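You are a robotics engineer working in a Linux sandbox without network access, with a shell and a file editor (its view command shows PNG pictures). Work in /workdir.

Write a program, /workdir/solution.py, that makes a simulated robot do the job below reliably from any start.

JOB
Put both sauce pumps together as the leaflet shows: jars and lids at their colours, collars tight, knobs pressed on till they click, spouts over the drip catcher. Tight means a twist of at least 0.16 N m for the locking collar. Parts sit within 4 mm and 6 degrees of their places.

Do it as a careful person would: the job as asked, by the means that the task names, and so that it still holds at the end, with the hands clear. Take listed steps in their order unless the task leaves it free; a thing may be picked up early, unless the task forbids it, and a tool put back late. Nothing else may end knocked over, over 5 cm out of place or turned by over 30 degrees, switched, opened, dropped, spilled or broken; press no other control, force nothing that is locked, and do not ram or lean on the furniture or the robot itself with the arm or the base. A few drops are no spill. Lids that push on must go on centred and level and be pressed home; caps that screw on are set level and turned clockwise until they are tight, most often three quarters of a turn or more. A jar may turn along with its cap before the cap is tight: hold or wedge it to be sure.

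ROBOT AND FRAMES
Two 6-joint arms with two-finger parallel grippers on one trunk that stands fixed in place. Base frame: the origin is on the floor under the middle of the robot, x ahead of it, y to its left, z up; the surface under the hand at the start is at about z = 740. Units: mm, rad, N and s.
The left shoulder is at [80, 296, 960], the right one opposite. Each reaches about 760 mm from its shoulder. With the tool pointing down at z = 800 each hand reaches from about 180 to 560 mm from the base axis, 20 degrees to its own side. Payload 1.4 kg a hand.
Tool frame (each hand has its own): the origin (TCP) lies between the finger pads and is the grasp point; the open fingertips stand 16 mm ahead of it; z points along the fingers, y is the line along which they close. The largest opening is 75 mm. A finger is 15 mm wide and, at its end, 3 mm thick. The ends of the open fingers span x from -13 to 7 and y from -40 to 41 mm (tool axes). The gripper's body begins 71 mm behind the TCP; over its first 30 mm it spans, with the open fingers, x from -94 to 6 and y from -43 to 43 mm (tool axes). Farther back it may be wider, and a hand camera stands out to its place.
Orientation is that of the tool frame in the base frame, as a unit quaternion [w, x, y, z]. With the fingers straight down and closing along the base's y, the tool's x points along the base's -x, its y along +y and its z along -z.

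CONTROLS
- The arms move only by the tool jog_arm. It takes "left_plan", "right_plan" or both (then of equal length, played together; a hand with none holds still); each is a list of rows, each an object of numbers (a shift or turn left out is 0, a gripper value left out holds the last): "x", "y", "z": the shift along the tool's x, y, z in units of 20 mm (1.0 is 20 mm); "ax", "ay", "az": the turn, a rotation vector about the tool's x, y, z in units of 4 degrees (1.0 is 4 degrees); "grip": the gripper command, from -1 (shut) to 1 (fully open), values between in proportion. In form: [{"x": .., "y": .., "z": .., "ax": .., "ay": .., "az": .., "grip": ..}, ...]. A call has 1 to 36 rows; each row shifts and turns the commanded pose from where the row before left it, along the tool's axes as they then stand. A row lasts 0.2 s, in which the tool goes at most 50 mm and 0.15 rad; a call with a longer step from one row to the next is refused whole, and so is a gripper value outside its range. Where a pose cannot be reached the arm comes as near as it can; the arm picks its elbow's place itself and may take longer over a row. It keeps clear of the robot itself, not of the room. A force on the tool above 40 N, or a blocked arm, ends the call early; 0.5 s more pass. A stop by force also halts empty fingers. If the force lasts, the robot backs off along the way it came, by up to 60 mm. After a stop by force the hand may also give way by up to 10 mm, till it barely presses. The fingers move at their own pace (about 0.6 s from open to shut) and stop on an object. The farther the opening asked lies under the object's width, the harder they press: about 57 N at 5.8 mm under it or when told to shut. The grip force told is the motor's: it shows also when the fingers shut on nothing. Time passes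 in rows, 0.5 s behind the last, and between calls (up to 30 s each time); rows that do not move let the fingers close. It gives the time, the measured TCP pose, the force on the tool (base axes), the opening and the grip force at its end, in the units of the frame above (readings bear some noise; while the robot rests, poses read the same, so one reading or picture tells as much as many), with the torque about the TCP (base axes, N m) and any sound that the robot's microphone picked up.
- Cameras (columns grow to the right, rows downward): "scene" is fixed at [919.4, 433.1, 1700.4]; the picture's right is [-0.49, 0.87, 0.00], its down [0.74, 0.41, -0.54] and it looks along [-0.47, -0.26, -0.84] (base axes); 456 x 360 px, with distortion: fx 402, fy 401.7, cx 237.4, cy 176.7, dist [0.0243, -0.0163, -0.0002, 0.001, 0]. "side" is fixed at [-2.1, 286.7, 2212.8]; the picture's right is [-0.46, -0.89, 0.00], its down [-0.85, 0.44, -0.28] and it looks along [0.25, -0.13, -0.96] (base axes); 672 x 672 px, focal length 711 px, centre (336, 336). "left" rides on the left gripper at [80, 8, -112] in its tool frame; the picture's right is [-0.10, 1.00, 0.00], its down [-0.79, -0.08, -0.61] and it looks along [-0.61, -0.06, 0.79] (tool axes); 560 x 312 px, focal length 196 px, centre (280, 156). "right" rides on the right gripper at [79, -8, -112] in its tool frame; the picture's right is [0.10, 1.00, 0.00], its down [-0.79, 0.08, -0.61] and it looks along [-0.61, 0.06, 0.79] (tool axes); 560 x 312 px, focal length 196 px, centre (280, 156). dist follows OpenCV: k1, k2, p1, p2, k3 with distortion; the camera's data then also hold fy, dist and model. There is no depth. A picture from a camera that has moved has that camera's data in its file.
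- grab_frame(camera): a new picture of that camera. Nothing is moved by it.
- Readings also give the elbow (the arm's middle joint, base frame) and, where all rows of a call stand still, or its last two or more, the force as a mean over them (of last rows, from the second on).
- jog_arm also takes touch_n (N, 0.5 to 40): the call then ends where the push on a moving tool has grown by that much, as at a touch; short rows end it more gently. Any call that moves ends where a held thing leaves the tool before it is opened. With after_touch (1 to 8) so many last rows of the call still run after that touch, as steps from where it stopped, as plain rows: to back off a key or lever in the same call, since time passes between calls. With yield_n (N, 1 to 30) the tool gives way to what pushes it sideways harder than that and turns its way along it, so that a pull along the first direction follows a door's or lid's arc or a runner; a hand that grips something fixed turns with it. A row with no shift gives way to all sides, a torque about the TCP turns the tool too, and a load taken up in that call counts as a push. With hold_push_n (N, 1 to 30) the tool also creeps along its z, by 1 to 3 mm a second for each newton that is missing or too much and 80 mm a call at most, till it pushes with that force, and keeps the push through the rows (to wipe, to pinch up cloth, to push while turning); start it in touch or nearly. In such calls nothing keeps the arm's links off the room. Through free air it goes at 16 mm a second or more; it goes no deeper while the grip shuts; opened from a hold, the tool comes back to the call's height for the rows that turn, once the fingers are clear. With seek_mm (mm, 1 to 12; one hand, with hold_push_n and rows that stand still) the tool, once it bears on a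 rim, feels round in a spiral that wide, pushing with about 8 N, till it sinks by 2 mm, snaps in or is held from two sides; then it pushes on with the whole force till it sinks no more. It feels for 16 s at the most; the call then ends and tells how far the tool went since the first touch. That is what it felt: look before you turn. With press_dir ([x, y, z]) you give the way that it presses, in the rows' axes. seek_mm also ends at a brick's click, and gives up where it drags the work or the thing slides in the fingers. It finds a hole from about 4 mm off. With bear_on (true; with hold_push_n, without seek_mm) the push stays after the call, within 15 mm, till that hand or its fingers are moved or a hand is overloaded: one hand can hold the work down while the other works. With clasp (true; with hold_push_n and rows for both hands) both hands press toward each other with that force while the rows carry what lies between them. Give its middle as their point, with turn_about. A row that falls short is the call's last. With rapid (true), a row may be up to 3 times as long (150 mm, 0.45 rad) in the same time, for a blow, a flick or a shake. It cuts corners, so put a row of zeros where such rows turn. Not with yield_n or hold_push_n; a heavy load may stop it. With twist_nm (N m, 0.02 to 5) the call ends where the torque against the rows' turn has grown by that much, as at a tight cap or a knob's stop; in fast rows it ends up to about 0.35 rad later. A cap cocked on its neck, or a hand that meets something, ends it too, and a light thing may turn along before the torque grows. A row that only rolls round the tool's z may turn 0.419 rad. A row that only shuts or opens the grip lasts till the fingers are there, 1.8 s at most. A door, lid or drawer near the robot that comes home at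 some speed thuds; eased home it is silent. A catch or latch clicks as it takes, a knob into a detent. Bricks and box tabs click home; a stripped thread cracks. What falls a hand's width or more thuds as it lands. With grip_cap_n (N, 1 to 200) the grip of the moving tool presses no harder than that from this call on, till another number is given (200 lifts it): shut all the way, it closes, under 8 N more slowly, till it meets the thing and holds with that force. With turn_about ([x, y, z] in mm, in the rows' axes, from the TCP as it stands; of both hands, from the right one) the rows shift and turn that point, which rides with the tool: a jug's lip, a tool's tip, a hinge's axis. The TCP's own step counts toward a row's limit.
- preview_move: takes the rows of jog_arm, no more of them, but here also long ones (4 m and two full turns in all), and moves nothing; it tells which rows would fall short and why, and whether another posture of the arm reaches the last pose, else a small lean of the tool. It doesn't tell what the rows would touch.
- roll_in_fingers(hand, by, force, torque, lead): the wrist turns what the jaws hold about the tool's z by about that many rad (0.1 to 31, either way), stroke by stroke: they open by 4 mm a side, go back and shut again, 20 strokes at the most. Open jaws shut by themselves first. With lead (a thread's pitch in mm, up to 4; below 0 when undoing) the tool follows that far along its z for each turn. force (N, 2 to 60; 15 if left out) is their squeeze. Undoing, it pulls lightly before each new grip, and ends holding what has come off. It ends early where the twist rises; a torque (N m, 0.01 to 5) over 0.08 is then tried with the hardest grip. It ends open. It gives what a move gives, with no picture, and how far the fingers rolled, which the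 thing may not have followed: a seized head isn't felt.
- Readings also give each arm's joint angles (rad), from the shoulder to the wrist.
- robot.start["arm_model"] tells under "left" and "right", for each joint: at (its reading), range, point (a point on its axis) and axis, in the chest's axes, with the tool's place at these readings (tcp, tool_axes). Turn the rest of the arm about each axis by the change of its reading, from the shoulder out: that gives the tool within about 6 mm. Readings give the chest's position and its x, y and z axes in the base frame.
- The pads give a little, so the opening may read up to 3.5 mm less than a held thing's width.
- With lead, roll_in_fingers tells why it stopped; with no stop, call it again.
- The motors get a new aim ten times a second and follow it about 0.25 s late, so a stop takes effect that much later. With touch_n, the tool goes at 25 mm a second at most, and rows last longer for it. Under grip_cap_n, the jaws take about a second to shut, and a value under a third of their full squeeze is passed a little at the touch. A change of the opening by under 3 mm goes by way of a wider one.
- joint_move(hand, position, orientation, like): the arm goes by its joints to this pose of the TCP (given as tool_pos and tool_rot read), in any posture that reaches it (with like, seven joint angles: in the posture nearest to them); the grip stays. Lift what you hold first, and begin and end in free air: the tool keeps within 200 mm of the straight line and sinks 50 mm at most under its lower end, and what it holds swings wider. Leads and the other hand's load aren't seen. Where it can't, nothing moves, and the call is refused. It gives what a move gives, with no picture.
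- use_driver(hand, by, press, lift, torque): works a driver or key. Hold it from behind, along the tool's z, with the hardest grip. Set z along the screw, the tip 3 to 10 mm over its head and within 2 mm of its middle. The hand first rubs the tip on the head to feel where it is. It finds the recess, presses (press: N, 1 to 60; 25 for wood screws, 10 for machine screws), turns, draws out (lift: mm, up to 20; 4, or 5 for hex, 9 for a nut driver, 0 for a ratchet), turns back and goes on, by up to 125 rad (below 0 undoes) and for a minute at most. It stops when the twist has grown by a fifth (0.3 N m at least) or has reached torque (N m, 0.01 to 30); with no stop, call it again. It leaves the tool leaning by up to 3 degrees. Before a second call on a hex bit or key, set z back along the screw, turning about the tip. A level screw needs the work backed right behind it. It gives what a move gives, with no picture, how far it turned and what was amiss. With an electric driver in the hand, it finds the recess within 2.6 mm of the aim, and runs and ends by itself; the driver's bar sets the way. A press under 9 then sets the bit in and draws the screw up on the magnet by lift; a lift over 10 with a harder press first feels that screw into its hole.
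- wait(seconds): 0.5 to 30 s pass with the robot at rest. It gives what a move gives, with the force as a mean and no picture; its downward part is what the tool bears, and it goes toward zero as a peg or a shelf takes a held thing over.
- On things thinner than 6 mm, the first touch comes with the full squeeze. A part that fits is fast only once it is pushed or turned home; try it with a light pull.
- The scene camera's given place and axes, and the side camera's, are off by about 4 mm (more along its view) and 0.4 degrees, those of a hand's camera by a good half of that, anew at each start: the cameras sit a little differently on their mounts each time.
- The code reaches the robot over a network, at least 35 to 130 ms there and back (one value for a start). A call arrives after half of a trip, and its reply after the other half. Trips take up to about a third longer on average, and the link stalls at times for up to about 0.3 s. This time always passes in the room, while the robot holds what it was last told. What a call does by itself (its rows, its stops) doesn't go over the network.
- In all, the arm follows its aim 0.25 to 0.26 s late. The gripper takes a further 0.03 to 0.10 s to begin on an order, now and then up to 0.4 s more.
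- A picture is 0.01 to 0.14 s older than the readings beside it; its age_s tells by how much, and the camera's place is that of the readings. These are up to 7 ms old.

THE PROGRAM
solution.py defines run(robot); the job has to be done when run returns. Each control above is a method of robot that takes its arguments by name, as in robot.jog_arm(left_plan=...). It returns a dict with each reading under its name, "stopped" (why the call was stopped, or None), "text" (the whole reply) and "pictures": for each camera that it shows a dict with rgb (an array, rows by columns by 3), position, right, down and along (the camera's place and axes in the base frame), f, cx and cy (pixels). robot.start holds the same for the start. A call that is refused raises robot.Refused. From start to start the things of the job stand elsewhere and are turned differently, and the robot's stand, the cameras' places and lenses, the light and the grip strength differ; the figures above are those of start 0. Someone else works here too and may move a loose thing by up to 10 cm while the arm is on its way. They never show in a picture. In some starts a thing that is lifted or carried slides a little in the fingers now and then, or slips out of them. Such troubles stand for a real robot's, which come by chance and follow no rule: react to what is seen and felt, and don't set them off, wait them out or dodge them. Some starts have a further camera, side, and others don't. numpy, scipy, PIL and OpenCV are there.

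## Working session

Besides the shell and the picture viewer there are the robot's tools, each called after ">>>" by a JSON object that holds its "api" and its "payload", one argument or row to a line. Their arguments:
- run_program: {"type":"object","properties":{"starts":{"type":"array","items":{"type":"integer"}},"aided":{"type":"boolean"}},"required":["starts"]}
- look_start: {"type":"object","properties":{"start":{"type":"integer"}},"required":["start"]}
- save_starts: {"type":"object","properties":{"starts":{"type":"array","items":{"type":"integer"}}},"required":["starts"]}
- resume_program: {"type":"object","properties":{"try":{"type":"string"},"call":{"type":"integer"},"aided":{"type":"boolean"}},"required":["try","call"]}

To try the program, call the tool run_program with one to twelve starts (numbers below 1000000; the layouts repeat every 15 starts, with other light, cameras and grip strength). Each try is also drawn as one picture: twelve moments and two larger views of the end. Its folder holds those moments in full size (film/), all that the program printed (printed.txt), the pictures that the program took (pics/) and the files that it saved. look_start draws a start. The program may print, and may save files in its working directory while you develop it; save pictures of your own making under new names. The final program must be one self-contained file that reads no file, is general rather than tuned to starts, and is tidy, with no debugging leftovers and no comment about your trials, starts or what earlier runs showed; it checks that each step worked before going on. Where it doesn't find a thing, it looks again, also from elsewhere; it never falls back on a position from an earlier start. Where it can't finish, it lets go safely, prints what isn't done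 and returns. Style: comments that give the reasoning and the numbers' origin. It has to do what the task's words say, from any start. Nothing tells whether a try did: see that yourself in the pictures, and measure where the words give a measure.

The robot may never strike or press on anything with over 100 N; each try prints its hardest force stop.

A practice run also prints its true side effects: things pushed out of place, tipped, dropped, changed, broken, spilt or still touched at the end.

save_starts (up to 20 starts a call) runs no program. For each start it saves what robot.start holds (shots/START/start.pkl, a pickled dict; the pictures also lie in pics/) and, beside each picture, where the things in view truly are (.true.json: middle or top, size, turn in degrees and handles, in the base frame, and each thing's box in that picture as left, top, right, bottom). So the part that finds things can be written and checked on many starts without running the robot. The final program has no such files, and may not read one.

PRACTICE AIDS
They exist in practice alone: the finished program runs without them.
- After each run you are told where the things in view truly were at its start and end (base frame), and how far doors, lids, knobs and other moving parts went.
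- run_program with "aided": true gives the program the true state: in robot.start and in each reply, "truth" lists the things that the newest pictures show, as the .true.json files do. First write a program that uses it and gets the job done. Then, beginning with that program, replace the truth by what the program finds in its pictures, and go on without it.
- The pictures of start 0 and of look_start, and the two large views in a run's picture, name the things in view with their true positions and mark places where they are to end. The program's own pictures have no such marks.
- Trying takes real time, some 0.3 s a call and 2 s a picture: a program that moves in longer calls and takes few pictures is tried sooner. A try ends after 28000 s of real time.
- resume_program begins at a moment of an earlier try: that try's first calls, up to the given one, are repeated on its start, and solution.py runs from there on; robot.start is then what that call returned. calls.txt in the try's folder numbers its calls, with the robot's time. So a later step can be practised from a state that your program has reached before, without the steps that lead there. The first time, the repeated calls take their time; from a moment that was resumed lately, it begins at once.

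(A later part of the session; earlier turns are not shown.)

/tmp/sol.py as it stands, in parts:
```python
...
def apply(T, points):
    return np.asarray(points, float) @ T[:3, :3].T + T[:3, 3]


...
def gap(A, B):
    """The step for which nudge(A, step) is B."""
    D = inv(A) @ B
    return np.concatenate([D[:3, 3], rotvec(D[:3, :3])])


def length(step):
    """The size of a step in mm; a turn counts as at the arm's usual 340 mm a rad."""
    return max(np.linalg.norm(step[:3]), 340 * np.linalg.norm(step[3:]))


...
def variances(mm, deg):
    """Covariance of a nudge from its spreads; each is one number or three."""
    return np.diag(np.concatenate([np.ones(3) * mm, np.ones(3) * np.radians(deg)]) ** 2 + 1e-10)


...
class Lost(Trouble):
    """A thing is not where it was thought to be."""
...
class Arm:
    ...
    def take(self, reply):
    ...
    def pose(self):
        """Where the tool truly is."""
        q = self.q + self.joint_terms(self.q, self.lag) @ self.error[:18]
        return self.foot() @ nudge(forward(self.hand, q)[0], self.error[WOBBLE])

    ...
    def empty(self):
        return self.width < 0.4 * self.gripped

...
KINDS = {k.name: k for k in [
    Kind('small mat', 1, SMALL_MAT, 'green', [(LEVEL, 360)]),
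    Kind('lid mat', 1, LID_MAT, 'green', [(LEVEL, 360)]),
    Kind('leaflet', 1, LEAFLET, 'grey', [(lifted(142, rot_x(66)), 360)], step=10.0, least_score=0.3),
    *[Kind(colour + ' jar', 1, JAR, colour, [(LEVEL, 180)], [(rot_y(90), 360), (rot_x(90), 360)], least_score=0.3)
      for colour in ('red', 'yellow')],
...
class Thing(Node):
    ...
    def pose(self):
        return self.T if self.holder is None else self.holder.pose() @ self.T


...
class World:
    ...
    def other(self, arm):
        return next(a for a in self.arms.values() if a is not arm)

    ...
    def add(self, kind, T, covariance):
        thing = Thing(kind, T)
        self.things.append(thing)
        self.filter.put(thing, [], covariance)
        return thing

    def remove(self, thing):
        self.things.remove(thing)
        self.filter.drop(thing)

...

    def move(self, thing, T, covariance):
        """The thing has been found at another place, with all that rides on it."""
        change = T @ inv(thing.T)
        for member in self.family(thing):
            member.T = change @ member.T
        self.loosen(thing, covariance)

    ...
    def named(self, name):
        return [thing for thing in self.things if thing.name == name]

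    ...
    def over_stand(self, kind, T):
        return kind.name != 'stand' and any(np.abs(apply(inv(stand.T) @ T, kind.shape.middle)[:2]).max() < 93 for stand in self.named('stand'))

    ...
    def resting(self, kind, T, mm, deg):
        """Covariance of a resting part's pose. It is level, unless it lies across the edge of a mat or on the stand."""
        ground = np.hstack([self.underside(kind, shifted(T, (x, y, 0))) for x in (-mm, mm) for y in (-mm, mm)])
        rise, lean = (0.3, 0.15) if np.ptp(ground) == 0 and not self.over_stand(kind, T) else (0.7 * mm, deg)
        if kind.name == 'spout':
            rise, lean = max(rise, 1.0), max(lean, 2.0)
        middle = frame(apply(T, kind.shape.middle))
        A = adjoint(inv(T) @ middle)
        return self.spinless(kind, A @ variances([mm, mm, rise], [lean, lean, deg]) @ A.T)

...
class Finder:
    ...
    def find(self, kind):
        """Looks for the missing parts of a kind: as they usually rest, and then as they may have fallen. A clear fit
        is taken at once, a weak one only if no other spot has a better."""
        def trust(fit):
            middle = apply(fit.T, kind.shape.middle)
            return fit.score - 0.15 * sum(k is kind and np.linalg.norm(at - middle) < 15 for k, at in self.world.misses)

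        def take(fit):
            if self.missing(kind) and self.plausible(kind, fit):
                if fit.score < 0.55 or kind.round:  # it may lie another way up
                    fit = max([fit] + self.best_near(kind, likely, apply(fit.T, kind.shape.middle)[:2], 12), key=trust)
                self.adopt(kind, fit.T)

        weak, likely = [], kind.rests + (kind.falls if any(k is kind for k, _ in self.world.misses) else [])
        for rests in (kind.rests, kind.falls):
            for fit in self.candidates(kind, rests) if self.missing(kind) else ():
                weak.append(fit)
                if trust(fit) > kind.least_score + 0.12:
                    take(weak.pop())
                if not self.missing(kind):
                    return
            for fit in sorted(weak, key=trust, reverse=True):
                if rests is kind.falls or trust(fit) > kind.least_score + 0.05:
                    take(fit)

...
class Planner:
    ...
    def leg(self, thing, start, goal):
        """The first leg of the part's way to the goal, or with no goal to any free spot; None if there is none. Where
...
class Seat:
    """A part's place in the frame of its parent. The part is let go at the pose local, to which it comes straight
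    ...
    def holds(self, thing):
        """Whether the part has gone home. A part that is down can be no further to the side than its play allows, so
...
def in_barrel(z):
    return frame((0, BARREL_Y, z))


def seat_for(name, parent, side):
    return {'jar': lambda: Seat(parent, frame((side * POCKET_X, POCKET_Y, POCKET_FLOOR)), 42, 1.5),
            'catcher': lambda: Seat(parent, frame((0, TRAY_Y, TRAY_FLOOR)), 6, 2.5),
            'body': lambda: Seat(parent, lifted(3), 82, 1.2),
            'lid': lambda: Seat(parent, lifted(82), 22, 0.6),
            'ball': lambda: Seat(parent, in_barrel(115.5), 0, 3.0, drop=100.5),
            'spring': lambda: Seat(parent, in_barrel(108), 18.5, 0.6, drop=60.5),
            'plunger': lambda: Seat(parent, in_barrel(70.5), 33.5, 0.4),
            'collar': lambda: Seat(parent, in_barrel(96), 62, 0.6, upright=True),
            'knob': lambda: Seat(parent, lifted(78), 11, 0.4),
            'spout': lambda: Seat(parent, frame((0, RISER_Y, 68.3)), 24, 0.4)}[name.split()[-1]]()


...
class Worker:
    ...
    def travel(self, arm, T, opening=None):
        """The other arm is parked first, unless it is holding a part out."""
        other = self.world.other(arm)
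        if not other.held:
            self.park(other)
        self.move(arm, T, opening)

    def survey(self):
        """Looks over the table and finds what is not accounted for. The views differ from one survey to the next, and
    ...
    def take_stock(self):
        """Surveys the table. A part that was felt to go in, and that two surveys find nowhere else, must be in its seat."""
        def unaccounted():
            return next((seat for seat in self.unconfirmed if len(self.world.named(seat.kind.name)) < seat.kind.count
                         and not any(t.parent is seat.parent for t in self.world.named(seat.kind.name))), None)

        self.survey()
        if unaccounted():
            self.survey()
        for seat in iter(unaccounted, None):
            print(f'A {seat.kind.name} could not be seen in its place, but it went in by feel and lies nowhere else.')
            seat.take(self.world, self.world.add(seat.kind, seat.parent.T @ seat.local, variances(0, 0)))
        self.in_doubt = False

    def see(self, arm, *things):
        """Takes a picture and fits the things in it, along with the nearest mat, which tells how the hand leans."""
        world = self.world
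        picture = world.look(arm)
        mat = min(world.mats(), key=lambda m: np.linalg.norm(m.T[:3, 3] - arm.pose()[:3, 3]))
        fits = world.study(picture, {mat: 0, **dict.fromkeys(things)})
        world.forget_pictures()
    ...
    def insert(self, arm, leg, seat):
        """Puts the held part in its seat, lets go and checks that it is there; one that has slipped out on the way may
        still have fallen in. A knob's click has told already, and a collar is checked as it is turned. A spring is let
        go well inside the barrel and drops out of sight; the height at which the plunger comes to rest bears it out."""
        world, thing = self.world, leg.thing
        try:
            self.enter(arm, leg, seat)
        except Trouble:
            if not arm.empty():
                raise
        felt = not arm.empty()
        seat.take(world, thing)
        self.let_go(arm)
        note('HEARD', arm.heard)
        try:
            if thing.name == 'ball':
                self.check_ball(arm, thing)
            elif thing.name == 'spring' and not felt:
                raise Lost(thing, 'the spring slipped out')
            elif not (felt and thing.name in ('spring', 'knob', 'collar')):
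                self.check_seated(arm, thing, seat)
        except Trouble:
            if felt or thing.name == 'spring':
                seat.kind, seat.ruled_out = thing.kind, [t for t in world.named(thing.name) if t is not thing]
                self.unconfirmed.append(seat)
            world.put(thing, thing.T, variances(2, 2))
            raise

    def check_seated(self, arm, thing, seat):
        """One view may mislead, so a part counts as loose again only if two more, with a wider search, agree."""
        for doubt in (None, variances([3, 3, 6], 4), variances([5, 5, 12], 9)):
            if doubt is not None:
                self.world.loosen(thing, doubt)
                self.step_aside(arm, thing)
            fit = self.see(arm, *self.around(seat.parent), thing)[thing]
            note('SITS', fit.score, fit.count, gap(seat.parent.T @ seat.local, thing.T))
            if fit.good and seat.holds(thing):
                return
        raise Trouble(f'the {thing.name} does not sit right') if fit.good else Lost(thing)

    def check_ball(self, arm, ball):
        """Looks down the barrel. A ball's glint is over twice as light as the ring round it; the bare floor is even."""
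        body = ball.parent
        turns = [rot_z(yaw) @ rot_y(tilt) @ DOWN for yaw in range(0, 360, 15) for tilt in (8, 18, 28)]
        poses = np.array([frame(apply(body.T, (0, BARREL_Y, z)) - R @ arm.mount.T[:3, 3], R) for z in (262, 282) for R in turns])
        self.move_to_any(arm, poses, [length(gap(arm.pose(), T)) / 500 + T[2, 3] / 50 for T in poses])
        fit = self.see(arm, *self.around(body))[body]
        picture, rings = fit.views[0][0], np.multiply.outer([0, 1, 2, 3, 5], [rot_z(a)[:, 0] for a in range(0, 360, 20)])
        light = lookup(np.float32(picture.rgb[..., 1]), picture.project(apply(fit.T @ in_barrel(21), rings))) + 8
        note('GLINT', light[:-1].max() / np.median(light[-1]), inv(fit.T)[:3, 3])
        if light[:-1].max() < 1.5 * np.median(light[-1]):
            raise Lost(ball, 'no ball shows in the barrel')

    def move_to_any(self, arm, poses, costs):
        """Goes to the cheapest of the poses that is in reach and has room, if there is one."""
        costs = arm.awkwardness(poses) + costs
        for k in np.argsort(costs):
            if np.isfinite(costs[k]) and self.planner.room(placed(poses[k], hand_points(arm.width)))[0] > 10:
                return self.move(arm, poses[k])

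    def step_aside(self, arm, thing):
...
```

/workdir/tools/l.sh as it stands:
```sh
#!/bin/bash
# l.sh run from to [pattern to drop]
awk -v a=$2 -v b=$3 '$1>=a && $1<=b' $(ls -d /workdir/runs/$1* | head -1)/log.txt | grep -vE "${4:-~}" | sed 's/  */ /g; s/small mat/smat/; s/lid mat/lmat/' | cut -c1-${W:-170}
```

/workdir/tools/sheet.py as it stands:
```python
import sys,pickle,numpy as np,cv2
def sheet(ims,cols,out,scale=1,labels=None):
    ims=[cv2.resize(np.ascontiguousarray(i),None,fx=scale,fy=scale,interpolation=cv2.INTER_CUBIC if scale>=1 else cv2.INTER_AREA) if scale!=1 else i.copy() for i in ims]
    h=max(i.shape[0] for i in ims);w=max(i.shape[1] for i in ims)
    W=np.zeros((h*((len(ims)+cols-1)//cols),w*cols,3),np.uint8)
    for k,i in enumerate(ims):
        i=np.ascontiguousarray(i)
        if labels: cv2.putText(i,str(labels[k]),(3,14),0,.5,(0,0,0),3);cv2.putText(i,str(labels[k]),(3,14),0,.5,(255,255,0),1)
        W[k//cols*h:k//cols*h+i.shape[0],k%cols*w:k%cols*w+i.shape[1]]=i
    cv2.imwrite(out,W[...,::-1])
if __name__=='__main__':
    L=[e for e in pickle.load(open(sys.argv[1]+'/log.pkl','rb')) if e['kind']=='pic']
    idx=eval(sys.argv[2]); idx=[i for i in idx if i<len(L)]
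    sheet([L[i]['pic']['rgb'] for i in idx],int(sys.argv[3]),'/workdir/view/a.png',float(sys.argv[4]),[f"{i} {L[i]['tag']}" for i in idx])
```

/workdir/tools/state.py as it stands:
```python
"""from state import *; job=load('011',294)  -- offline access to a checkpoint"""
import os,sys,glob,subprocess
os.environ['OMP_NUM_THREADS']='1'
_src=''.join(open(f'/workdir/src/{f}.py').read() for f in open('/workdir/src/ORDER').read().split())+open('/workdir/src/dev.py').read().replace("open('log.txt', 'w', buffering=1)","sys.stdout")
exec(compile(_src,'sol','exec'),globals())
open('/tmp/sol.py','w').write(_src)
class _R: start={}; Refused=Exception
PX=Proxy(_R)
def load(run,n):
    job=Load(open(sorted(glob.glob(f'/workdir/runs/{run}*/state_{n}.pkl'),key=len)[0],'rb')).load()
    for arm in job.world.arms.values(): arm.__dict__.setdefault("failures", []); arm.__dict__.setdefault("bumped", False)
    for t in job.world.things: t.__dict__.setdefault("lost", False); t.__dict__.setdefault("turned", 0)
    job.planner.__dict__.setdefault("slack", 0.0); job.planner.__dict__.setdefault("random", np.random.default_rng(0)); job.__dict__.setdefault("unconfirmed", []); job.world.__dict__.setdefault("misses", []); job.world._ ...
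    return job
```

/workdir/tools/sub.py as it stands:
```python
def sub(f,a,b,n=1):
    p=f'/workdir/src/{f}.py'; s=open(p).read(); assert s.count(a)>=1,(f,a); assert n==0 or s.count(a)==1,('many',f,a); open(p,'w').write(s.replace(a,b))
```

```bash
cd /workdir; sed -n 1,319p src/view.py
```

```text
# ---------------------------------------------------------------- pictures and edge fitting

GAMMA = 1.5


def lookup(image, uv):
    """Bilinear samples of a float image at points of any array shape (..., 2)."""
    flat = np.ascontiguousarray(uv, np.float32).reshape(-1, uv.shape[-2], 2)
    out = cv2.remap(image, flat, None, cv2.INTER_LINEAR, borderMode=cv2.BORDER_REPLICATE)
    return out.reshape(uv.shape[:-1] + image.shape[2:])


def ramp(value, low, high):
    return np.clip((value - low) / (high - low), 0, 1).astype(np.float32)


def camera_pose(data):
    return frame(data['position'], nearest_rotation(np.array([data['right'], data['down'], data['along']]).T))


class Picture(Node):
    """One picture of a hand camera, with its edges."""

    def __init__(self, data):
        self.rgb = np.asarray(data['rgb'])
        self.f = float(data['f'])
        self.centre = np.array([data['cx'] - 0.5, data['cy'] - 0.5])  # pixel indices count from the first one's middle
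        super().__init__(camera_pose(data))
        self.height, self.width = self.rgb.shape[:2]
        self.covered = np.zeros(self.rgb.shape[:2], bool)
        # Edges are placed on the light's own scale, where blur is even-handed, and then scaled by the brightness
        # round about, so that the edges of black parts count as well.
        level = self.rgb.astype(np.float32) / 128 + 0.03
        tone = cv2.GaussianBlur(level ** GAMMA, (0, 0), 0.6)
        gain = 64 / GAMMA * cv2.GaussianBlur(tone, (0, 0), 4) ** (0.5 / GAMMA - 1)
        self.gx = cv2.Scharr(tone, cv2.CV_32F, 1, 0, scale=1 / 32) * gain
        self.gy = cv2.Scharr(tone, cv2.CV_32F, 0, 1, scale=1 / 32) * gain
        self.fields, self.tints = {}, {}

    def project(self, p):
        return p[..., :2] / np.maximum(p[..., 2:], 1.0) * self.f + self.centre

    def rays(self, uv):
        xy = (np.asarray(uv, float) - self.centre) / self.f
        return np.concatenate([xy, np.ones(xy.shape[:-1] + (1,))], -1)

    def shows(self, p, border=2):
        uv = self.project(p)
        ok = (p[:, 2] > 20) & (uv.min(1) > border) & (uv[:, 0] < self.width - 1 - border) & (uv[:, 1] < self.height - 1 - border)
        at = np.rint(uv[ok]).astype(int)
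        ok[ok] = ~self.covered[at[:, 1], at[:, 0]]
        return ok

    def field(self, blur):
        """Thin edges as (cos, sin) of twice their normal's angle. Clutter of all directions averages to zero in it."""
        if not self.fields:
            xx, yy, xy = [(a * b).sum(2) / 3 for a, b in ((self.gx, self.gx), (self.gy, self.gy), (self.gx, self.gy))]
            strength = np.sqrt(xx + yy)
            thin = np.maximum(strength - cv2.GaussianBlur(strength, (0, 0), 1.6) - 0.15, 0)
            scale = thin / (thin + 1.2) / (xx + yy + 1e-6) * ~self.covered
            self.fields[0] = np.dstack([(xx - yy) * scale, 2 * xy * scale]).astype(np.float32)
        if blur not in self.fields:
            self.fields[blur] = cv2.GaussianBlur(self.fields[0], (0, 0), blur) * np.float32(math.hypot(1, blur / 0.8))
        return self.fields[blur]

    def straight(self):
        """Where the edges round a pixel all run one way."""
        field = self.field(0)
        return np.linalg.norm(cv2.GaussianBlur(field, (0, 0), 2.5), axis=2) >= 0.7 * cv2.GaussianBlur(np.linalg.norm(field, axis=2), (0, 0), 2.5)

    def tint(self, name, blur=0):
        """How much each pixel has a tint, from 0 to 1. Steel and white parts are like the table in hue, so 'grey' is
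        whatever is busy or black, and 'bright' is a narrow band that is lighter than what lies round it."""
        tints = self.tints
        if not tints:
            r, g, b = cv2.GaussianBlur(self.rgb, (0, 0), 0.8).astype(np.float32).transpose(2, 0, 1) + 8
            top = np.maximum(np.maximum(r, g), b)
            tints['red', 0] = ramp((r - np.maximum(g, b)) / top, 0.3, 0.5)
            tints['yellow', 0] = ramp((np.minimum(r, g) - b) / top, 0.3, 0.45)
            tints['green', 0] = ramp((g - r) / top, 0.15, 0.27) * ramp((g - b) / top, -0.1, -0.03)
            plain = 1 - cv2.dilate(np.maximum(tints['red', 0], tints['yellow', 0]), np.ones((5, 5)))
            tints['black', 0] = ramp(top / np.percentile(top[~self.covered], 55), 0.72, 0.5) * plain
            # The green channel is used, where the mat is about as light as the table.
            busy = cv2.GaussianBlur(np.hypot(self.gx[..., 1], self.gy[..., 1]), (0, 0), 1.5)
            tints['grey', 0] = np.maximum(ramp(busy, 1.3, 4) * plain, tints['black', 0])
            tints['dark', 0] = (tints['grey', 0] + tints['black', 0]) / 2  # a black top may shine
            floor = cv2.morphologyEx(g, cv2.MORPH_OPEN, cv2.getStructuringElement(cv2.MORPH_ELLIPSE, (13, 13)))
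            tints['bright', 0] = ramp(g / floor, 1.05, 1.6) * plain
        if (name, blur) not in tints:
            tints[name, blur] = cv2.GaussianBlur(tints[name, 0], (0, 0), blur)
        return tints[name, blur]


class Edges:
    """The edges of a shape that a picture should show if the shape has the pose T in the camera's frame."""

    def __init__(self, picture, shape, T, others=(), most=500):
        self.picture = picture
        eye = inv(T)[:3, 3]
        p, t = shape.outline(eye)
        ok = picture.shows(apply(T, p))
        ok[ok] = shape.visible(p[ok], eye)
        for other, U in others:
            if ok.any():
                ok[ok] = ~other.blocks(apply(inv(U) @ T, p[ok]), inv(U)[:3, 3], 0.3)
        self.index = np.flatnonzero(ok)
        self.slack = shape.slack * picture.f / np.linalg.norm(eye)
        if len(self.index) > most:
            self.index = self.index[np.linspace(0, len(self.index) - 1, most).astype(int)]
        self.p, self.t = p[self.index], t[self.index]
        self.place(T)

    def place(self, T):
        """Sets the pixels, their normals, their weights and how they move with a nudge of T."""
        pic, R = self.picture, T[:3, :3]
        c = apply(T, self.p)
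        z = np.maximum(c[:, 2], 1.0)
        D = np.zeros((len(c), 2, 3))
        D[:, 0, 0] = D[:, 1, 1] = pic.f / z
        D[:, :, 2] = -pic.f * c[:, :2] / z[:, None] ** 2
        D = D @ R
        self.uv = pic.project(c)
        self.J = np.concatenate([D, np.cross(self.p[:, None, :], D)], 2)
        d = np.einsum('nij,nj->ni', D, self.t)
        length = np.linalg.norm(d, axis=1) + 1e-9
        self.normal = np.stack([-d[:, 1], d[:, 0]], 1) / length[:, None]
        self.across = np.einsum('ni,nij->nj', self.normal, self.J)
        self.weight = np.minimum(length * z / pic.f, 1.0)  # an edge seen end-on counts for little
        self.double = np.stack([self.normal[:, 0] ** 2 - self.normal[:, 1] ** 2, 2 * self.normal.prod(1)], 1)

    def moved(self, steps):
        return (np.float32(steps) @ np.float32(self.J.reshape(-1, 6).T)).reshape(len(steps), -1, 2) + np.float32(self.uv)

    def scores(self, steps, blur):
        """Summed agreement with the picture's edges after each of the nudges."""
        seen = lookup(self.picture.field(blur), self.moved(steps))
        return seen.reshape(len(steps), -1) @ (self.double * self.weight[:, None]).ravel().astype(np.float32)

    def territory(self):
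        """How far each point may look to either side before an edge belongs to a parallel neighbour."""
        n, uv = self.normal.astype(np.float32), self.uv.astype(np.float32)
        t = n[:, ::-1] * np.float32([1, -1])
        across, along = n @ uv.T - (n * uv).sum(1)[:, None], t @ uv.T - (t * uv).sum(1)[:, None]
        near = (np.abs(along) < np.minimum(3 * np.abs(across), 4)) & (np.abs(n @ n.T) > 0.9) & (np.abs(across) > 0.8)
        return (np.where(near & (across < 0), across / 2, -99).max(1), np.where(near & (across > 0), across / 2, 99).min(1))

    def match(self, reach, territory=None):
        """For each point the offset (pixels along its normal) of the best edge within reach, and that edge's worth."""
        s = np.arange(-reach - 1, reach + 1.01, 0.5)
        at = self.uv[:, None, :] + s[None, :, None] * self.normal[:, None, :]
        gx, gy = lookup(self.picture.gx, at), lookup(self.picture.gy, at)
        nx, ny = self.normal[:, 0, None, None], self.normal[:, 1, None, None]
        across = np.sqrt(((gx * nx + gy * ny) ** 2).mean(2))
        whole = np.sqrt((gx * gx + gy * gy).mean(2)) + 1e-6
        mid = across[:, 1:-1]
        peak = (mid >= across[:, :-2]) & (mid > across[:, 2:])
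        if territory is not None:
            peak &= (s[1:-1] > territory[0][:, None] - 0.25) & (s[1:-1] < territory[1][:, None] + 0.25)
        worth = peak * mid ** 2 / (mid ** 2 + 6) * (mid / whole[:, 1:-1]) ** 6
        k = (worth * mid ** 0.3 * np.exp(-0.5 * (s[1:-1] / reach * 1.5) ** 2)).argmax(1)
        n = np.arange(len(k))
        a, b, c = across[n, k], across[n, k + 1], across[n, k + 2]
        return s[k + 1] + 0.25 * np.clip((a - c) / np.minimum(a - 2 * b + c, -1e-6), -1, 1), worth[n, k]


class Core(Edges):
    """Points inside a see-through shape, where the picture should be busy. They guide the search and no more."""

    tint = 'grey'

    def __init__(self, picture, points, along, T, others):
        ok = picture.shows(apply(T, points))
        for other, U in others:
            ok[ok] = ~other.blocks(apply(inv(U) @ T, points[ok]), inv(U)[:3, 3], 0.3)
        self.picture, self.p, self.t = picture, points[ok], along[ok]
        self.place(T)

    def scores(self, steps, blur):
        return lookup(self.picture.tint(self.tint, max(blur, 1.4)), self.moved(steps)) @ np.float32(self.weight)


class Gleam(Core):
    """The bright band along a polished tube. The tube's outline mirrors the table and is hard to see, but the
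    ceiling is mirrored where the surface faces half way between the eye and straight up."""

    tint = 'bright'

    def __init__(self, picture, points, along, radius, T, others):
        to_eye = inv(T)[:3, 3] - points
        up = (picture.T @ T)[2, :3]
        facing = to_eye / np.linalg.norm(to_eye, axis=1, keepdims=True) + up
        facing -= (facing * along).sum(1, keepdims=True) * along
        lit = (np.abs(along @ up) < 0.75) & (np.linalg.norm(facing, axis=1) > 0.3)
        points = points + radius * facing / (np.linalg.norm(facing, axis=1, keepdims=True) + 1e-9)
        super().__init__(picture, points[lit], along[lit], T, others)
        self.width = radius * picture.f / np.linalg.norm(to_eye, axis=1).mean()
        self.slack = 0.04 * self.width ** 2  # from close by the outline is the better guide

    def match(self, reach, territory=None):
        s = np.arange(-reach - 0.5, reach + 0.51, 0.5)
        wide = np.arange(-math.ceil(reach + 1.6 * self.width), math.ceil(reach + 1.6 * self.width) + 0.1, 0.5)
        light = lookup(np.float32(self.picture.rgb[..., 1]), self.uv[:, None] + wide[:, None] * self.normal[:, None]) + 8
        inner, outer = [np.exp(-0.5 * ((wide[:, None] - s) / (k * self.width)) ** 2) for k in (0.35, 0.9)]
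        rise = (light @ (inner / inner.sum(0))) / (light @ (outer / outer.sum(0))) - 1
        k, n = rise[:, 1:-1].argmax(1), np.arange(len(rise))
        a, b, c = rise[n, k], rise[n, k + 1], rise[n, k + 2]
        worth = (b >= np.maximum(a, c)) * ramp(b, 0.02, 0.12)
        return s[k + 1] + 0.25 * np.clip((a - c) / np.minimum(a - 2 * b + c, -1e-6), -1, 1), worth


class Glint(Gleam):
    """The same on a polished ball, where the lamps make one bright spot. It tells of all directions alike."""

    def __init__(self, picture, radius, T, others):
        eye = inv(T)[:3, 3]
        first = unit(np.cross(eye, [0.31, 0.83, 0.07]))
        along = np.array([rot(unit(eye) * a) @ first for a in np.arange(16) * math.pi / 16])
        spot = radius * unit(unit(eye) + (picture.T @ T)[2, :3])
        Core.__init__(self, picture, np.tile(spot, (16, 1)), along, T, others)
        self.width = radius * picture.f / np.linalg.norm(eye)
        self.slack = 0.1 * self.width

    def match(self, reach, territory=None):
        grid = np.mgrid[-1:1:21j, -1:1:21j].reshape(2, -1).T
        grid = grid[np.linalg.norm(grid, axis=1) <= 1] * (0.5 * self.width + reach)
        light = lookup(np.float32(self.picture.rgb[..., 1]), self.uv[:1, None] + grid)[0] + 8
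        rise = light / np.percentile(light, 40)
        weight = np.maximum(rise - (1 + rise.max()) / 2, 1e-6)
        return self.normal @ (weight @ grid) / weight.sum(), np.full(len(self.p), ramp(rise.max(), 1.15, 1.5))


def cues(picture, shape, T, others, most):
    """All that one picture should show of a shape."""
    found = [Edges(picture, shape, T, others, most // 2 if shape.tube else most)]
    if shape.tube:
        found.append(Gleam(picture, *shape.tube, T, others))
    if shape.core:
        found.append(Core(picture, *shape.core, T, others))
    if shape.ball:
        found.append(Glint(picture, shape.ball, T, others))
    return [cue for cue in found if len(cue.p) >= 10]


class Fit:
    """Where a shape is, from a guess T and that guess's covariance. A view is a picture, the pose of T's frame in
    that camera's frame, and the other shapes with their poses there."""

    def __init__(self, views, shape, T, covariance, draws=1500):
        self.views, self.shape = views, shape
        self.T, self.score, self.count = T, 0.0, 0.0
        self.guess, self.prior = T, np.linalg.inv(covariance)
        self.search(covariance, draws)
        self.refine()

    def search(self, covariance, draws):
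        """Coarse to fine: draw nudges, keep the best few, draw again round them, until they agree within a pixel."""
        root = np.linalg.cholesky(covariance)
        random = np.random.default_rng(0)
        for _ in range(2):
            most = 160 if len(self.views) == 1 else 90
            edges = [e for picture, C, others in self.views for e in cues(picture, self.shape, C @ self.T, others, most)]
            if not edges:
                return
            offset = gap(self.guess, self.T)
            steps = random.standard_normal((draws, 6)) @ root.T
            steps[0] = 0
            across = np.vstack([e.across for e in edges])
            for round_ in range(7):
                scatter = math.sqrt(np.mean((across @ np.cov(steps.T) * across).sum(1)))
                if scatter < 0.6:
                    break
                blur = 0.7 if scatter < 2.5 else 1.4 if scatter < 7 else 2.8
                total = steps + offset
                worth = agreement(edges, steps, blur) - 0.003 * ((total @ self.prior) * total).sum(1)
                best = steps[np.argsort(-worth)[:24]]
                width = 0.4 * np.linalg.cholesky(np.cov(best.T) + 0.01 * np.cov(steps.T) + 1e-4 * covariance)
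                steps = np.vstack([best, np.repeat(best, 16, 0) + random.standard_normal((384, 6)) @ width.T])
                if round_ >= 3:
                    steps = np.vstack([best[:1], best[0] + 0.7 * (steps - steps.mean(0))])
            self.T = nudge(self.T, steps[0])
            if np.abs(across @ steps[0]).max() < 6:
                return
            root, draws = root * 0.35, 400

    def refine(self):
        """Least squares on the nearest edges, with less and less patience for those far off."""
        most = 500 if len(self.views) == 1 else 250
        self.seen = [(cue, C) for picture, C, others in self.views
                     for cue in cues(picture, self.shape, C @ self.T, others, most) if type(cue) is not Core]
        if not self.seen:
            return
        territory = [e.territory() for e, _ in self.seen]
        slack = np.hstack([np.full(len(e.p), e.slack) for e, _ in self.seen])
        for reach in (2.5, 2, 1.5, 1.5, 1.5):
            off, worth = np.hstack([e.match(reach + round(2 * e.slack) / 2, t if reach < 2.5 else None)
                                    for (e, _), t in zip(self.seen, territory)])
            A, weight = np.vstack([e.across for e, _ in self.seen]), np.hstack([e.weight for e, _ in self.seen])
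            step = np.zeros(6)
            for _ in range(3):
                w = weight * worth / (1 + ((off - A @ step) / (0.4 * reach + 1.5 * slack)) ** 2) ** 2
                # Neighbouring points err alike (bevels, blur), so a whole part is trusted like 40 points of 0.5 pixel.
                w *= min(0.4, 40 * len(self.views) / max(w.sum(), 1)) / (0.5 + slack) ** 2
                H, g = (A.T * w) @ A, (A.T * w) @ off
                step = np.linalg.solve(H + self.prior, g - self.prior @ gap(self.guess, self.T))
            self.T = nudge(self.T, step)
            for e, C in self.seen:
                e.place(C @ self.T)
        self.information, self.pull = H, g - H @ step
        self.found = worth * np.exp(-0.5 * ((off - A @ step) / (0.8 + slack)) ** 2)
        self.count = float(weight.sum())
        self.score = float(weight @ self.found) / self.count
        self.surprise = math.sqrt(gap(self.guess, self.T) @ self.prior @ gap(self.guess, self.T))


def agreement(edges, steps, blur):
    """Mean agreement of several pictures' edges with the shape's after each of the nudges."""
    return sum(e.scores(steps, blur) for e in edges) / sum(e.weight.sum() for e in edges)
```

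```bash
cd /workdir; python3 tools/looks.py 032_start20 "[262,266]" 2 1.4; grep -n "^ 26[3-6]" runs/032_start20/log.txt | cut -c1-300; sed -n 262,267p runs/032_start20/calls.txt | cut -c1-300
```

```text
170: 263  402 sank -4 [-0.8 -1.  -2.8] [1.6 2.5 1. ]
171: 265  409 HEARD set()
172: 266  409    fit lid mat:0.54/157/s2.2 stand:0.72/27/s0.3 body:0.10/125/s2.2! red jar:0.37/79/s0.8 red lid:0.17/194/s0.7!
173: 266  409 GLINT 1.04 [129.1 -74.9 186.8]
174: 266  409 TROUBLE no ball shows in the barrel
175: 266  409 MARK 7 cpu 48
262 400.0 s grab_frame
263 401.8 s jog_arm
264 407.4 s jog_arm
265 409.1 s jog_arm
266 409.3 s grab_frame
267 409.5 s grab_frame
```

View /workdir/view/a.png

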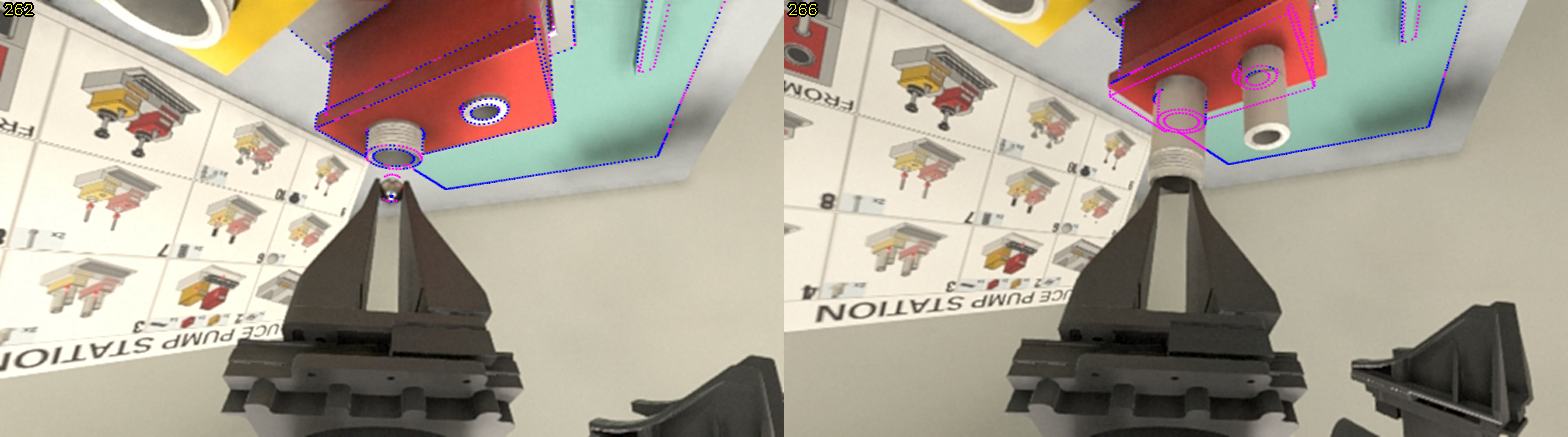

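```bash
cd /workdir/tools; python3 - <<'EOF'
from sub import sub
sub('seats',"""            'ball': lambda: Seat(parent, in_barrel(115.5), 0, 3.0, drop=100.5),
""","""            # The fingertips must stay over the barrel's rim: opened inside it, they would lift the body.
            'ball': lambda: Seat(parent, in_barrel(120.5), 0, 3.0, drop=105.5),
""")
sub('skills','''        self.move_to_any(arm, poses, [length(gap(arm.pose(), T)) / 500 + T[2, 3] / 50 for T in poses])
        fit =''','''        arm = next((a for a in (arm, self.world.other(arm))
                    if self.move_to_any(a, poses, [length(gap(a.pose(), T)) / 500 + T[2, 3] / 50 for T in poses])), None)
        if arm is None:
            raise Lost(ball, 'no camera can be brought over the barrel')
        fit =''')
sub('skills','''        """Goes to the cheapest of the poses that is in reach and has room, if there is one."""''','''        """Goes to the cheapest of the poses that is in reach and has room, and tells whether there was one."""''')
sub('skills','''                return self.move(arm, poses[k])
''','''                self.travel(arm, poses[k])
                return True
        return False
''')
sub('skills','''                self.check_seated(arm, thing, seat)
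''','''                self.check_seated(arm, thing, seat, 1 if felt else 2)
''')
sub('skills','''    def check_seated(self, arm, thing, seat):
        """One view may mislead, so a part counts as loose again only if two more, with a wider search, agree."""''','''    def check_seated(self, arm, thing, seat, needed):
        """So many views have to show the part in its seat. One may mislead, so up to three are taken, with ever wider searches."""''')
sub('skills','''            if fit.good and seat.holds(thing):
                return
''','''            needed -= fit.good and seat.holds(thing)
            if not needed:
                return
''')
sub('skills','''        """Surveys the table. A part that was felt to go in, and that two surveys find nowhere else, must be in its seat."""
        def unaccounted():
            return next((seat for seat in self.unconfirmed if len(self.world.named(seat.kind.name)) < seat.kind.count
                         and not any(t.parent is seat.parent for t in self.world.named(seat.kind.name))), None)

        self.survey()
        if unaccounted():
            self.survey()
        for seat in iter(unaccounted, None):
            print(f'A {seat.kind.name} could not be seen in its place, but it went in by feel and lies nowhere else.')
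            seat.take(self.world, self.world.add(seat.kind, seat.parent.T @ seat.local, variances(0, 0)))
''','''        """Surveys the table. A part that was felt to go in, and that two surveys find nowhere else, must be in its seat.
        A find at a place where the hand has twice looked in vain does not count against that."""
        def real(kind):
            return [t for t in world.named(kind.name) if t.parent or world.missed(kind, t.T) < 2]

        def unaccounted():
            return next((seat for seat in self.unconfirmed if len(real(seat.kind)) < seat.kind.count
                         and not any(t.parent is seat.parent for t in real(seat.kind))), None)

        world = self.world
        self.survey()
        if unaccounted():
            self.survey()
        for seat in iter(unaccounted, None):
            print(f'A {seat.kind.name} could not be seen in its place, but it went in by feel and lies nowhere else.')
            for phantom in set(world.named(seat.kind.name)) - set(real(seat.kind)):
                world.remove(phantom)
            seat.take(world, world.add(seat.kind, seat.parent.T @ seat.local, variances(0, 0)))
''')
sub('world','''    def move(self, thing, T, covariance):''','''    def missed(self, kind, T=None):
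        """How often a part of this kind has been lost: at about that pose, or anywhere."""
        return sum(k is kind and (T is None or math.dist(at, apply(T, kind.shape.middle)) < 15) for k, at in self.misses)

    def move(self, thing, T, covariance):''')
sub('find','''            middle = apply(fit.T, kind.shape.middle)
            return fit.score - 0.15 * sum(k is kind and np.linalg.norm(at - middle) < 15 for k, at in self.world.misses)
''','''            return fit.score - 0.15 * self.world.missed(kind, fit.T)
''')
sub('find',"(kind.falls if any(k is kind for k, _ in self.world.misses) else [])","(kind.falls if self.world.missed(kind) else [])")
sub('world','''        """Covariance of a resting part's pose. It is level, unless it lies across the edge of a mat or on the stand."""''',
'''        """Covariance of a resting part's pose. It is level, unless it lies across the edge of a mat or on the stand, or
        is a large one that may have been dropped on something."""''')
sub('world',"        rise, lean = (0.3, 0.15) if np.ptp(ground) == 0 and not self.over_stand(kind, T) else (0.7 * mm, deg)\n",
"        propped = np.ptp(ground) or self.over_stand(kind, T) or 40 < kind.shape.radius < 100 and self.missed(kind)\n        rise, lean = (0.7 * mm, deg) if propped else (0.3, 0.15)\n")
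EOF
cd ..; python3 - <<'EOF'
import sys; sys.path.insert(0,'tools')
from state import *
print({k.name:round(k.shape.radius) for k in KINDS.values()})
EOF
W=170 bash tools/l.sh 032_start17 160 260 | grep -v "^ *[0-9]* [0-9]* fit smat.*stand" | head -90
```

```text
{'small mat': 213, 'lid mat': 212, 'leaflet': 258, 'red jar': 72, 'yellow jar': 72, 'red lid': 60, 'yellow lid': 60, 'stand': 136, 'catcher': 84, 'body': 74, 'collar': 30, 'knob': 24, 'plunger': 47, 'spout': 53, 'spring': 26, 'ball': 12}
 160 250 fit lmat:0.00/0! body:0.64/406/s0.8
 160 250 seen [-1.1 -2.7 -0.4]
 164 255 settled [-0.4 -0.1 0.9]
 165 256 width 29.30 29.60 52.80
 167 257 fit lmat:0.00/0! body:0.71/370/s0.7
 167 257 in hand [ 0.2 -0.1 0.1][-0.3 0.2 -0.6]
 169 261 fit lmat:0.00/0! stand:0.81/116/s1.0 body:0.41/368/s1.6 red jar:0.56/98/s0.9
 171 262 fit lmat:0.00/0! stand:0.83/119/s0.8 body:0.51/367/s3.4 red jar:0.53/71/s1.5
 173 264 over [-0.4 0.7 2.3]
 174 266 sank 73 [-0.2 0.3 1.5] [0.8 0.8 0.5]
 175 267 sank 64 [-0.2 0.4 2.5] [-0.1 1. 1.1]
 176 270 sank -4 [-1. 0.2 4.9] [-0.4 1.6 4. ]
 178 273 HEARD set()
 179 273 fit lmat:0.00/0! stand:0.70/281/s0.6 body:0.73/166/s1.5 red jar:0.67/246/s2.7
 179 273 SITS 0.73 166.16 [ 0.2 -0.6 1. ][-0.4 -0.1 -1.3]
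 179 273 MARK 4 cpu 40
 179 273 LEG body [504. 651.7 738.9] left True False 1.80 19.00
 182 277 fit lmat:0.57/148/s1.0 body:0.64/362/s1.1
 182 277 change [ 0.3 -1.2 -0.3][-0.2 0. -0.3]
 183 280 at [ 0.1 -0.4 3.3]
 184 280 fit lmat:0.66/114/s0.5 body:0.58/349/s2.0
 184 280 seen [ 0.8 -0.2 2.8]
 188 284 settled [0.9 0.4 0.9]
 189 285 width 18.20 19.00 53.20
 191 287 fit lmat:0.63/121/s1.1 body:0.67/256/s1.0
 191 287 in hand [-1.9 0. 0.5][ 0. -0. 0.1]
 192 289 << jog_arm {'stopped': 'stopped in row 8 (left hand): the held thing left the tool'}
 194 292 HEARD set()
 195 292 fit lmat:0.55/124/s1.3 stand:0.00/0! body:0.00/0! yellow jar:0.00/0!
 195 292 SITS 0.00 0 [-0. 0. 0.][0. 0. 0.]
 198 295 fit lmat:0.60/309/s2.1 stand:0.47/72/s0.8 body:0.00/0! yellow jar:0.00/0!
 198 295 SITS 0.00 0 [0. 0. 0.][0. 0. 0.]
 200 297 fit lmat:0.58/165/s0.7 stand:0.56/34/s0.7 body:0.00/0! yellow jar:0.00/0!
 200 297 SITS 0.00 0 [0. 0. 0.][0. 0. 0.]
 200 297 TROUBLE the body was lost from sight
 200 297 MARK 4 cpu 41
 239 347 FOUND in 6 missing [] loose redlid(326,342)t0 yellowlid(469,340)t0 stand(393,143)t0 collar(266,-287)t15 collar(269,-171)t0 knob(386,-358)t0 knob(364,-160)t0 plun
 239 347 MARK 4 cpu 48
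 239 347 LEG body [392.5 646.8 740.4] left True False 1.00 29.60
 243 358 fit lmat:0.54/224/s1.1 body:0.70/322/s0.9
 243 358 change [ 0.1 1.5 -0.1][ 0. -0.1 -0.2]
 244 360 at [-0.3 0.3 0.9]
 245 360 fit lmat:0.62/156/s1.4 body:0.66/299/s1.7
 245 360 seen [-0.7 0.7 0.8]
 245 360 settled [-0.7 0.7 0.8]
 246 362 width 29.30 29.60 53.40
 248 363 fit lmat:0.62/187/s1.2 body:0.66/270/s0.5
 248 363 in hand [ 0.9 -0.1 0.3][0.1 0. 0.2]
 249 366 << jog_arm {'stopped': 'stopped in row 7 (left hand): the held thing left the tool'}
 251 368 HEARD set()
 252 368 fit lmat:0.26/179/s4.0! stand:0.00/0! body:0.00/0! yellow jar:0.00/0!
 252 368 SITS 0.00 0 [0. 0. 0.][0. 0. 0.]
 255 372 fit lmat:0.64/404/s2.4 stand:0.38/37/s1.6! body:0.00/0! yellow jar:0.00/0!
 255 372 SITS 0.00 0 [ 0. -0. 0.][ 0. 0. -0.]
 257 374 fit lmat:0.59/253/s1.7 stand:0.65/43/s0.9 body:0.00/0! yellow jar:0.00/0!
 257 374 SITS 0.00 0 [-0. -0. 0.][ 0. 0. -0.]
 257 374 TROUBLE the body was lost from sight
 257 374 MARK 4 cpu 49
```

```bash
cd /workdir/tools; python3 - <<'EOF'
from sub import sub
sub('skills','''        except Trouble:
            if not arm.empty():
                raise
        felt''','''        except Trouble:
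            if not arm.empty() or np.linalg.norm((thing.pose() - leg.goal)[:2, 3]) > 25:
                raise
        felt''')
sub('skills','''lets go and checks that it is there; one that has slipped out on the way may
        still have fallen in. A knob's''','''lets go and checks that it is there; one that has slipped out over the seat may
        still have fallen in. A knob's''')
EOF
cd ..; W=150 bash tools/l.sh 032_start17 725 790 | cut -c1-150 | awk '!/press/ || (++n%4==0)' | head -70;  W=170 bash tools/l.sh 032_start21 280 296;  W=170 bash tools/l.sh 032_start28 457 465
```

```text
 728 1138 fit smat:0.00/0! stand:0.55/89/s0.4 body:0.83/43/s1.0 yellow jar:0.68/9/s0.4! yellow lid:0.68/117/s1.7 plunger:0.74/40/s0.2 collar:0.57/128/
 730 1140 over [-0.5 0.1 5.8]
 731 1142 sank 2 [ 1. -0.4 0.5] [-0.5 0.5 2.1]
 732 1144 sank -4 [2. 1.8 4.4] [ 0.3 -0.6 2.8]
 736 1147 press [ 3.1 3.8 -0.5] [1.5 2.1 6. ] set()
 740 1151 press [ 1.5 1.4 -1.7] [0.5 1.1 7.4] set()
 746 1157 fit smat:0.00/0! stand:0.48/58/s1.1 body:0.86/12/s0.6! yellow jar:0.00/0! yellow lid:0.74/79/s1.1 plunger:0.62/57/s0.4 collar:0.52/121/s0.9 
 746 1157 over [-0.6 0.2 4.7]
 747 1159 sank 2 [ 5.1 5.4 10.3] [1.2 2.7 5.5]
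 748 1167 circled [ 5. -0.6 11.5] [-2.5 -3.5 -1.2]
 749 1175 circled [ 4.8 -0.7 12.5] [ 0.5 -2.3 0.1]
 752 1178 fit smat:0.00/0! stand:0.54/81/s0.7 body:0.88/31/s0.3 yellow jar:0.62/14/s0.5! yellow lid:0.69/99/s1.8 plunger:0.74/46/s0.6 collar:0.59/133/
 754 1180 over [0.1 0.5 2.4]
 755 1182 sank 2 [ 0.3 -0.4 -0. ] [-2.2 -1.8 0.4]
 756 1183 sank -4 [1.4 2.1 5.6] [-1.7 -0.7 2.1]
 758 1185 press [-0.1 2.1 -1.1] [ 0.2 -0.2 2.7] set()
 762 1189 press [ 1.9 2.3 -2.1] [0.5 1.3 6.4] set()
 766 1193 press [ 1.2 1.7 -2.9] [1.8 1.5 7.8] set()
 768 1196 TROUBLE the knob would not go in
 768 1196 MARK 16 cpu 94
 771 1202 down [-0.7 1.3 3.2]
 774 1204 fit smat:0.55/377/s2.3 knob:0.60/101/s1.2
 774 1204 LEG knob [ 300.9 -213.1 748.1] left True False 0.70 30.40
 778 1214 fit smat:0.58/214/s2.0 knob:0.56/106/s0.9
 778 1214 change [-0.3 -1.6 -0.1][-0. -0. 0.]
 779 1217 at [ 3.3 -0.7 0.4]
 780 1217 fit smat:0.52/166/s2.6 knob:0.46/101/s0.8
 780 1217 seen [ 1.9 -1.5 -0. ]
 784 1222 settled [-0.4 0.5 -1.5]
 785 1223 width 29.30 30.40 53.00
 787 1225 fit smat:0.48/190/s3.0 knob:0.59/68/s2.3
 787 1225 in hand [ 0.3 -0.1 3. ][-0.1 3.4 0.2]
 789 1229 fit smat:0.53/370/s0.9 stand:0.88/90/s0.9 body:0.87/49/s2.1 yellow jar:0.48/17/s1.1! yellow lid:0.74/208/s2.1 plunger:0.61/50/s1.6 collar:0.
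 281 436 fit smat:0.50/478/s0.9 stand:0.71/170/s2.4 body:0.63/69/s0.5 yellow jar:0.00/0! yellow lid:0.66/160/s0.8 spring:0.71/39/s0.3
 283 438 fit smat:0.51/477/s2.0 stand:0.67/187/s0.7 body:0.68/47/s0.7 yellow jar:0.00/0! yellow lid:0.68/164/s1.2 spring:0.76/40/s1.5
 284 439 over [-0.3 -0.5 4.9]
 285 441 sank 9.50 [-0.2 0.4 -1.2] [-0.1 0.4 2. ]
 286 442 sank 0.50 [-0.2 0.1 -1.3] [-0.1 0. 1.7]
 287 444 sank -4 [0.9 0.2 0.2] [-1. 0.4 1.1]
 289 446 HEARD set()
 289 446 MARK 11 cpu 49
 289 446 LEG plunger [494.8 -8.7 747.8] left True False 0.50 9.80
 292 455 fit smat:0.57/282/s1.5 plunger:0.48/71/s0.6
 292 455 change [-1.1 0.7 -0.3][-0. -0. -0.]
 293 457 at [-0.8 0.1 -2.2]
 294 457 fit smat:0.58/268/s2.4 plunger:0.26/87/s0.2!
 295 459 TROUBLE the plunger was lost from sight
 295 459 MARK 11 cpu 49
 457 718 HEARD set()
 457 718 MARK 11 cpu 95
 457 718 LEG plunger [450.2 -53.3 747.5] left True False 0.50 9.80
 461 727 fit smat:0.49/358/s0.8 plunger:0.67/103/s0.9
 461 727 change [ 1.4 1.2 -0.3][ 0.1 -0. -0. ]
 462 730 at [-1.9 -1.3 1.2]
 463 730 fit smat:0.50/338/s2.4 plunger:0.22/106/s0.5!
 464 732 TROUBLE the plunger was lost from sight
 464 732 MARK 11 cpu 96
```

```bash
cd /workdir; python3 tools/looks.py 032_start21 "[292,294]" 2 1.4; cp view/a.png /tmp/p1.png; python3 tools/looks.py 032_start28 "[461,463]" 2 1.4; python3 -c "
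from PIL import Image
a,b=Image.open('/tmp/p1.png'),Image.open('view/a.png'); c=Image.new('RGB',(a.width,a.height*2)); c.paste(a,(0,0)); c.paste(b,(0,a.height)); c.save('view/a.png')"; W=150 bash tools/l.sh 032_start17 700 746 | cut -c1-170;  W=150 bash tools/l.sh 032_start17 789 830 | cut -c1-170 | head -24
```

```text
 700 1108 press [ 2.3 3.3 -1.1] [1.8 1.4 4.8] set()
 701 1109 press [ 1.5 3.2 -1.9] [2.6 2.8 6.3] set()
 702 1110 press [ 2.6 1.5 -1.7] [3.9 2.8 6.5] set()
 703 1111 press [ 3. 2.1 -2.2] [1.7 0.9 6.5] set()
 704 1112 press [ 2.2 2. -2.4] [1.5 0.6 6.9] set()
 705 1113 press [ 1.9 1.9 -2.6] [1.2 1.2 7. ] set()
 706 1114 press [ 1.5 1.8 -2.8] [1.6 1.1 7.2] set()
 710 1118 fit smat:0.00/0! stand:0.51/65/s0.6 body:0.79/21/s1.1 yellow jar:0.00/0! yellow lid:0.74/85/s1.9 plunger:0.61/56/s1.2 collar:0.51/133/s0.9 k
 712 1121 over [ 0.2 -0.6 3.4]
 713 1123 sank 2 [ 0.5 -0.6 1.4] [ 0.6 -0.7 1.8]
 714 1124 sank -4 [1.7 0.6 4.4] [2.6 2.5 4.1]
 715 1125 press [3. 3.5 0.3] [1.9 1.1 4.6] set()
 716 1126 press [ 2.6 2.9 -0.2] [1.8 2. 5.3] set()
 717 1127 press [ 1.3 2.3 -0.6] [1.6 1.9 5.8] set()
 718 1128 press [ 0.6 1.7 -0.8] [1. 2.7 5.1] set()
 719 1129 press [ 1.1 2.3 -0.9] [1.5 0.5 5.9] set()
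 720 1130 press [ 0.8 1.5 -1.3] [1.5 1.6 6.2] set()
 721 1131 press [ 1.1 2.1 -1.4] [0.7 1.3 7.3] set()
 722 1132 press [ 1.1 3. -1.6] [-0.7 1.2 6.9] set()
 723 1133 press [-0. 2.1 -2.2] [-0.8 -0.4 7.8] set()
 724 1134 press [ 1.2 1.7 -2. ] [0. 0.5 7.7] set()
 728 1138 fit smat:0.00/0! stand:0.55/89/s0.4 body:0.83/43/s1.0 yellow jar:0.68/9/s0.4! yellow lid:0.68/117/s1.7 plunger:0.74/40/s0.2 collar:0.57/128/
 730 1140 over [-0.5 0.1 5.8]
 731 1142 sank 2 [ 1. -0.4 0.5] [-0.5 0.5 2.1]
 732 1144 sank -4 [2. 1.8 4.4] [ 0.3 -0.6 2.8]
 733 1144 press [-0.1 0.5 -0.5] [-0.5 0.4 3.5] set()
 734 1145 press [ 0.8 2.3 -0.6] [0.2 0.2 4.2] set()
 735 1146 press [ 4.2 4.5 -0. ] [0.3 2.5 5.1] set()
 736 1147 press [ 3.1 3.8 -0.5] [1.5 2.1 6. ] set()
 737 1148 press [ 1. 2.2 -1. ] [0.6 2. 6.4] set()
 738 1149 press [ 1. 2. -1.1] [1.6 1.2 6.8] set()
 739 1150 press [ 1.6 2. -1.3] [1.4 1.4 6.9] set()
 740 1151 press [ 1.5 1.4 -1.7] [0.5 1.1 7.4] set()
 741 1152 press [ 1.1 2. -1.8] [1.5 1.9 7.2] set()
 742 1153 press [ 1.9 1.6 -2.1] [0.5 1.1 8.9] set()
 746 1157 fit smat:0.00/0! stand:0.48/58/s1.1 body:0.86/12/s0.6! yellow jar:0.00/0! yellow lid:0.74/79/s1.1 plunger:0.62/57/s0.4 collar:0.52/121/s0.9 
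 746 1157 over [-0.6 0.2 4.7]
 789 1229 fit smat:0.53/370/s0.9 stand:0.88/90/s0.9 body:0.87/49/s2.1 yellow jar:0.48/17/s1.1! yellow lid:0.74/208/s2.1 plunger:0.61/50/s1.6 collar:0.
 791 1231 fit smat:0.52/368/s0.8 stand:0.86/56/s0.7 body:0.82/53/s0.3 yellow jar:0.59/17/s1.2! yellow lid:0.75/208/s0.8 plunger:0.59/46/s0.4 collar:0.
 794 1234 over [-1.5 -0.7 3. ]
 795 1236 sank 2 [0.9 0.3 0.8] [ 0.6 -0.3 1.8]
 796 1237 << jog_arm {'heard': 'snap'}
 796 1237 sank -4 [ 0.2 -4.9 4.6] [ 1.8 -1. 6. ]
 799 1241 HEARD {'snap'}
 799 1241 MARK 17 cpu 95
 799 1241 LEG spout [ 684.2 -260.2 748.5] right False False 7.60 10.80
 803 1252 fit smat:0.00/0! spout:0.53/320/s1.6
 803 1252 change [-2.2 0.5 2.1][-0.6 -1. -0.1]
 804 1254 at [-0.1 -1.4 4.4]
 805 1254 fit smat:0.00/0! spout:0.53/293/s1.7
 805 1254 seen [ 0.6 -1.3 3.1]
 806 1256 settled [-0.2 -0.4 -0.8]
 807 1257 width 9.70 10.80 53.10
 809 1258 fit smat:0.00/0! spout:0.45/237/s1.2
 809 1258 in hand [1.4 0.2 0.6][-0.1 1.3 -0.2]
 811 1262 fit smat:0.53/365/s2.0 spout:0.53/238/s0.5
 813 1265 down [-2.3 0.5 -0.5]
 816 1267 fit smat:0.55/370/s1.7 spout:0.53/311/s1.0
 816 1267 MARK 17 cpu 100
 816 1267 LEG spout [ 340.5 -202.5 758.9] right False True 3.90 10.80
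 819 1270 fit smat:0.52/313/s1.9 spout:0.55/347/s1.2
```

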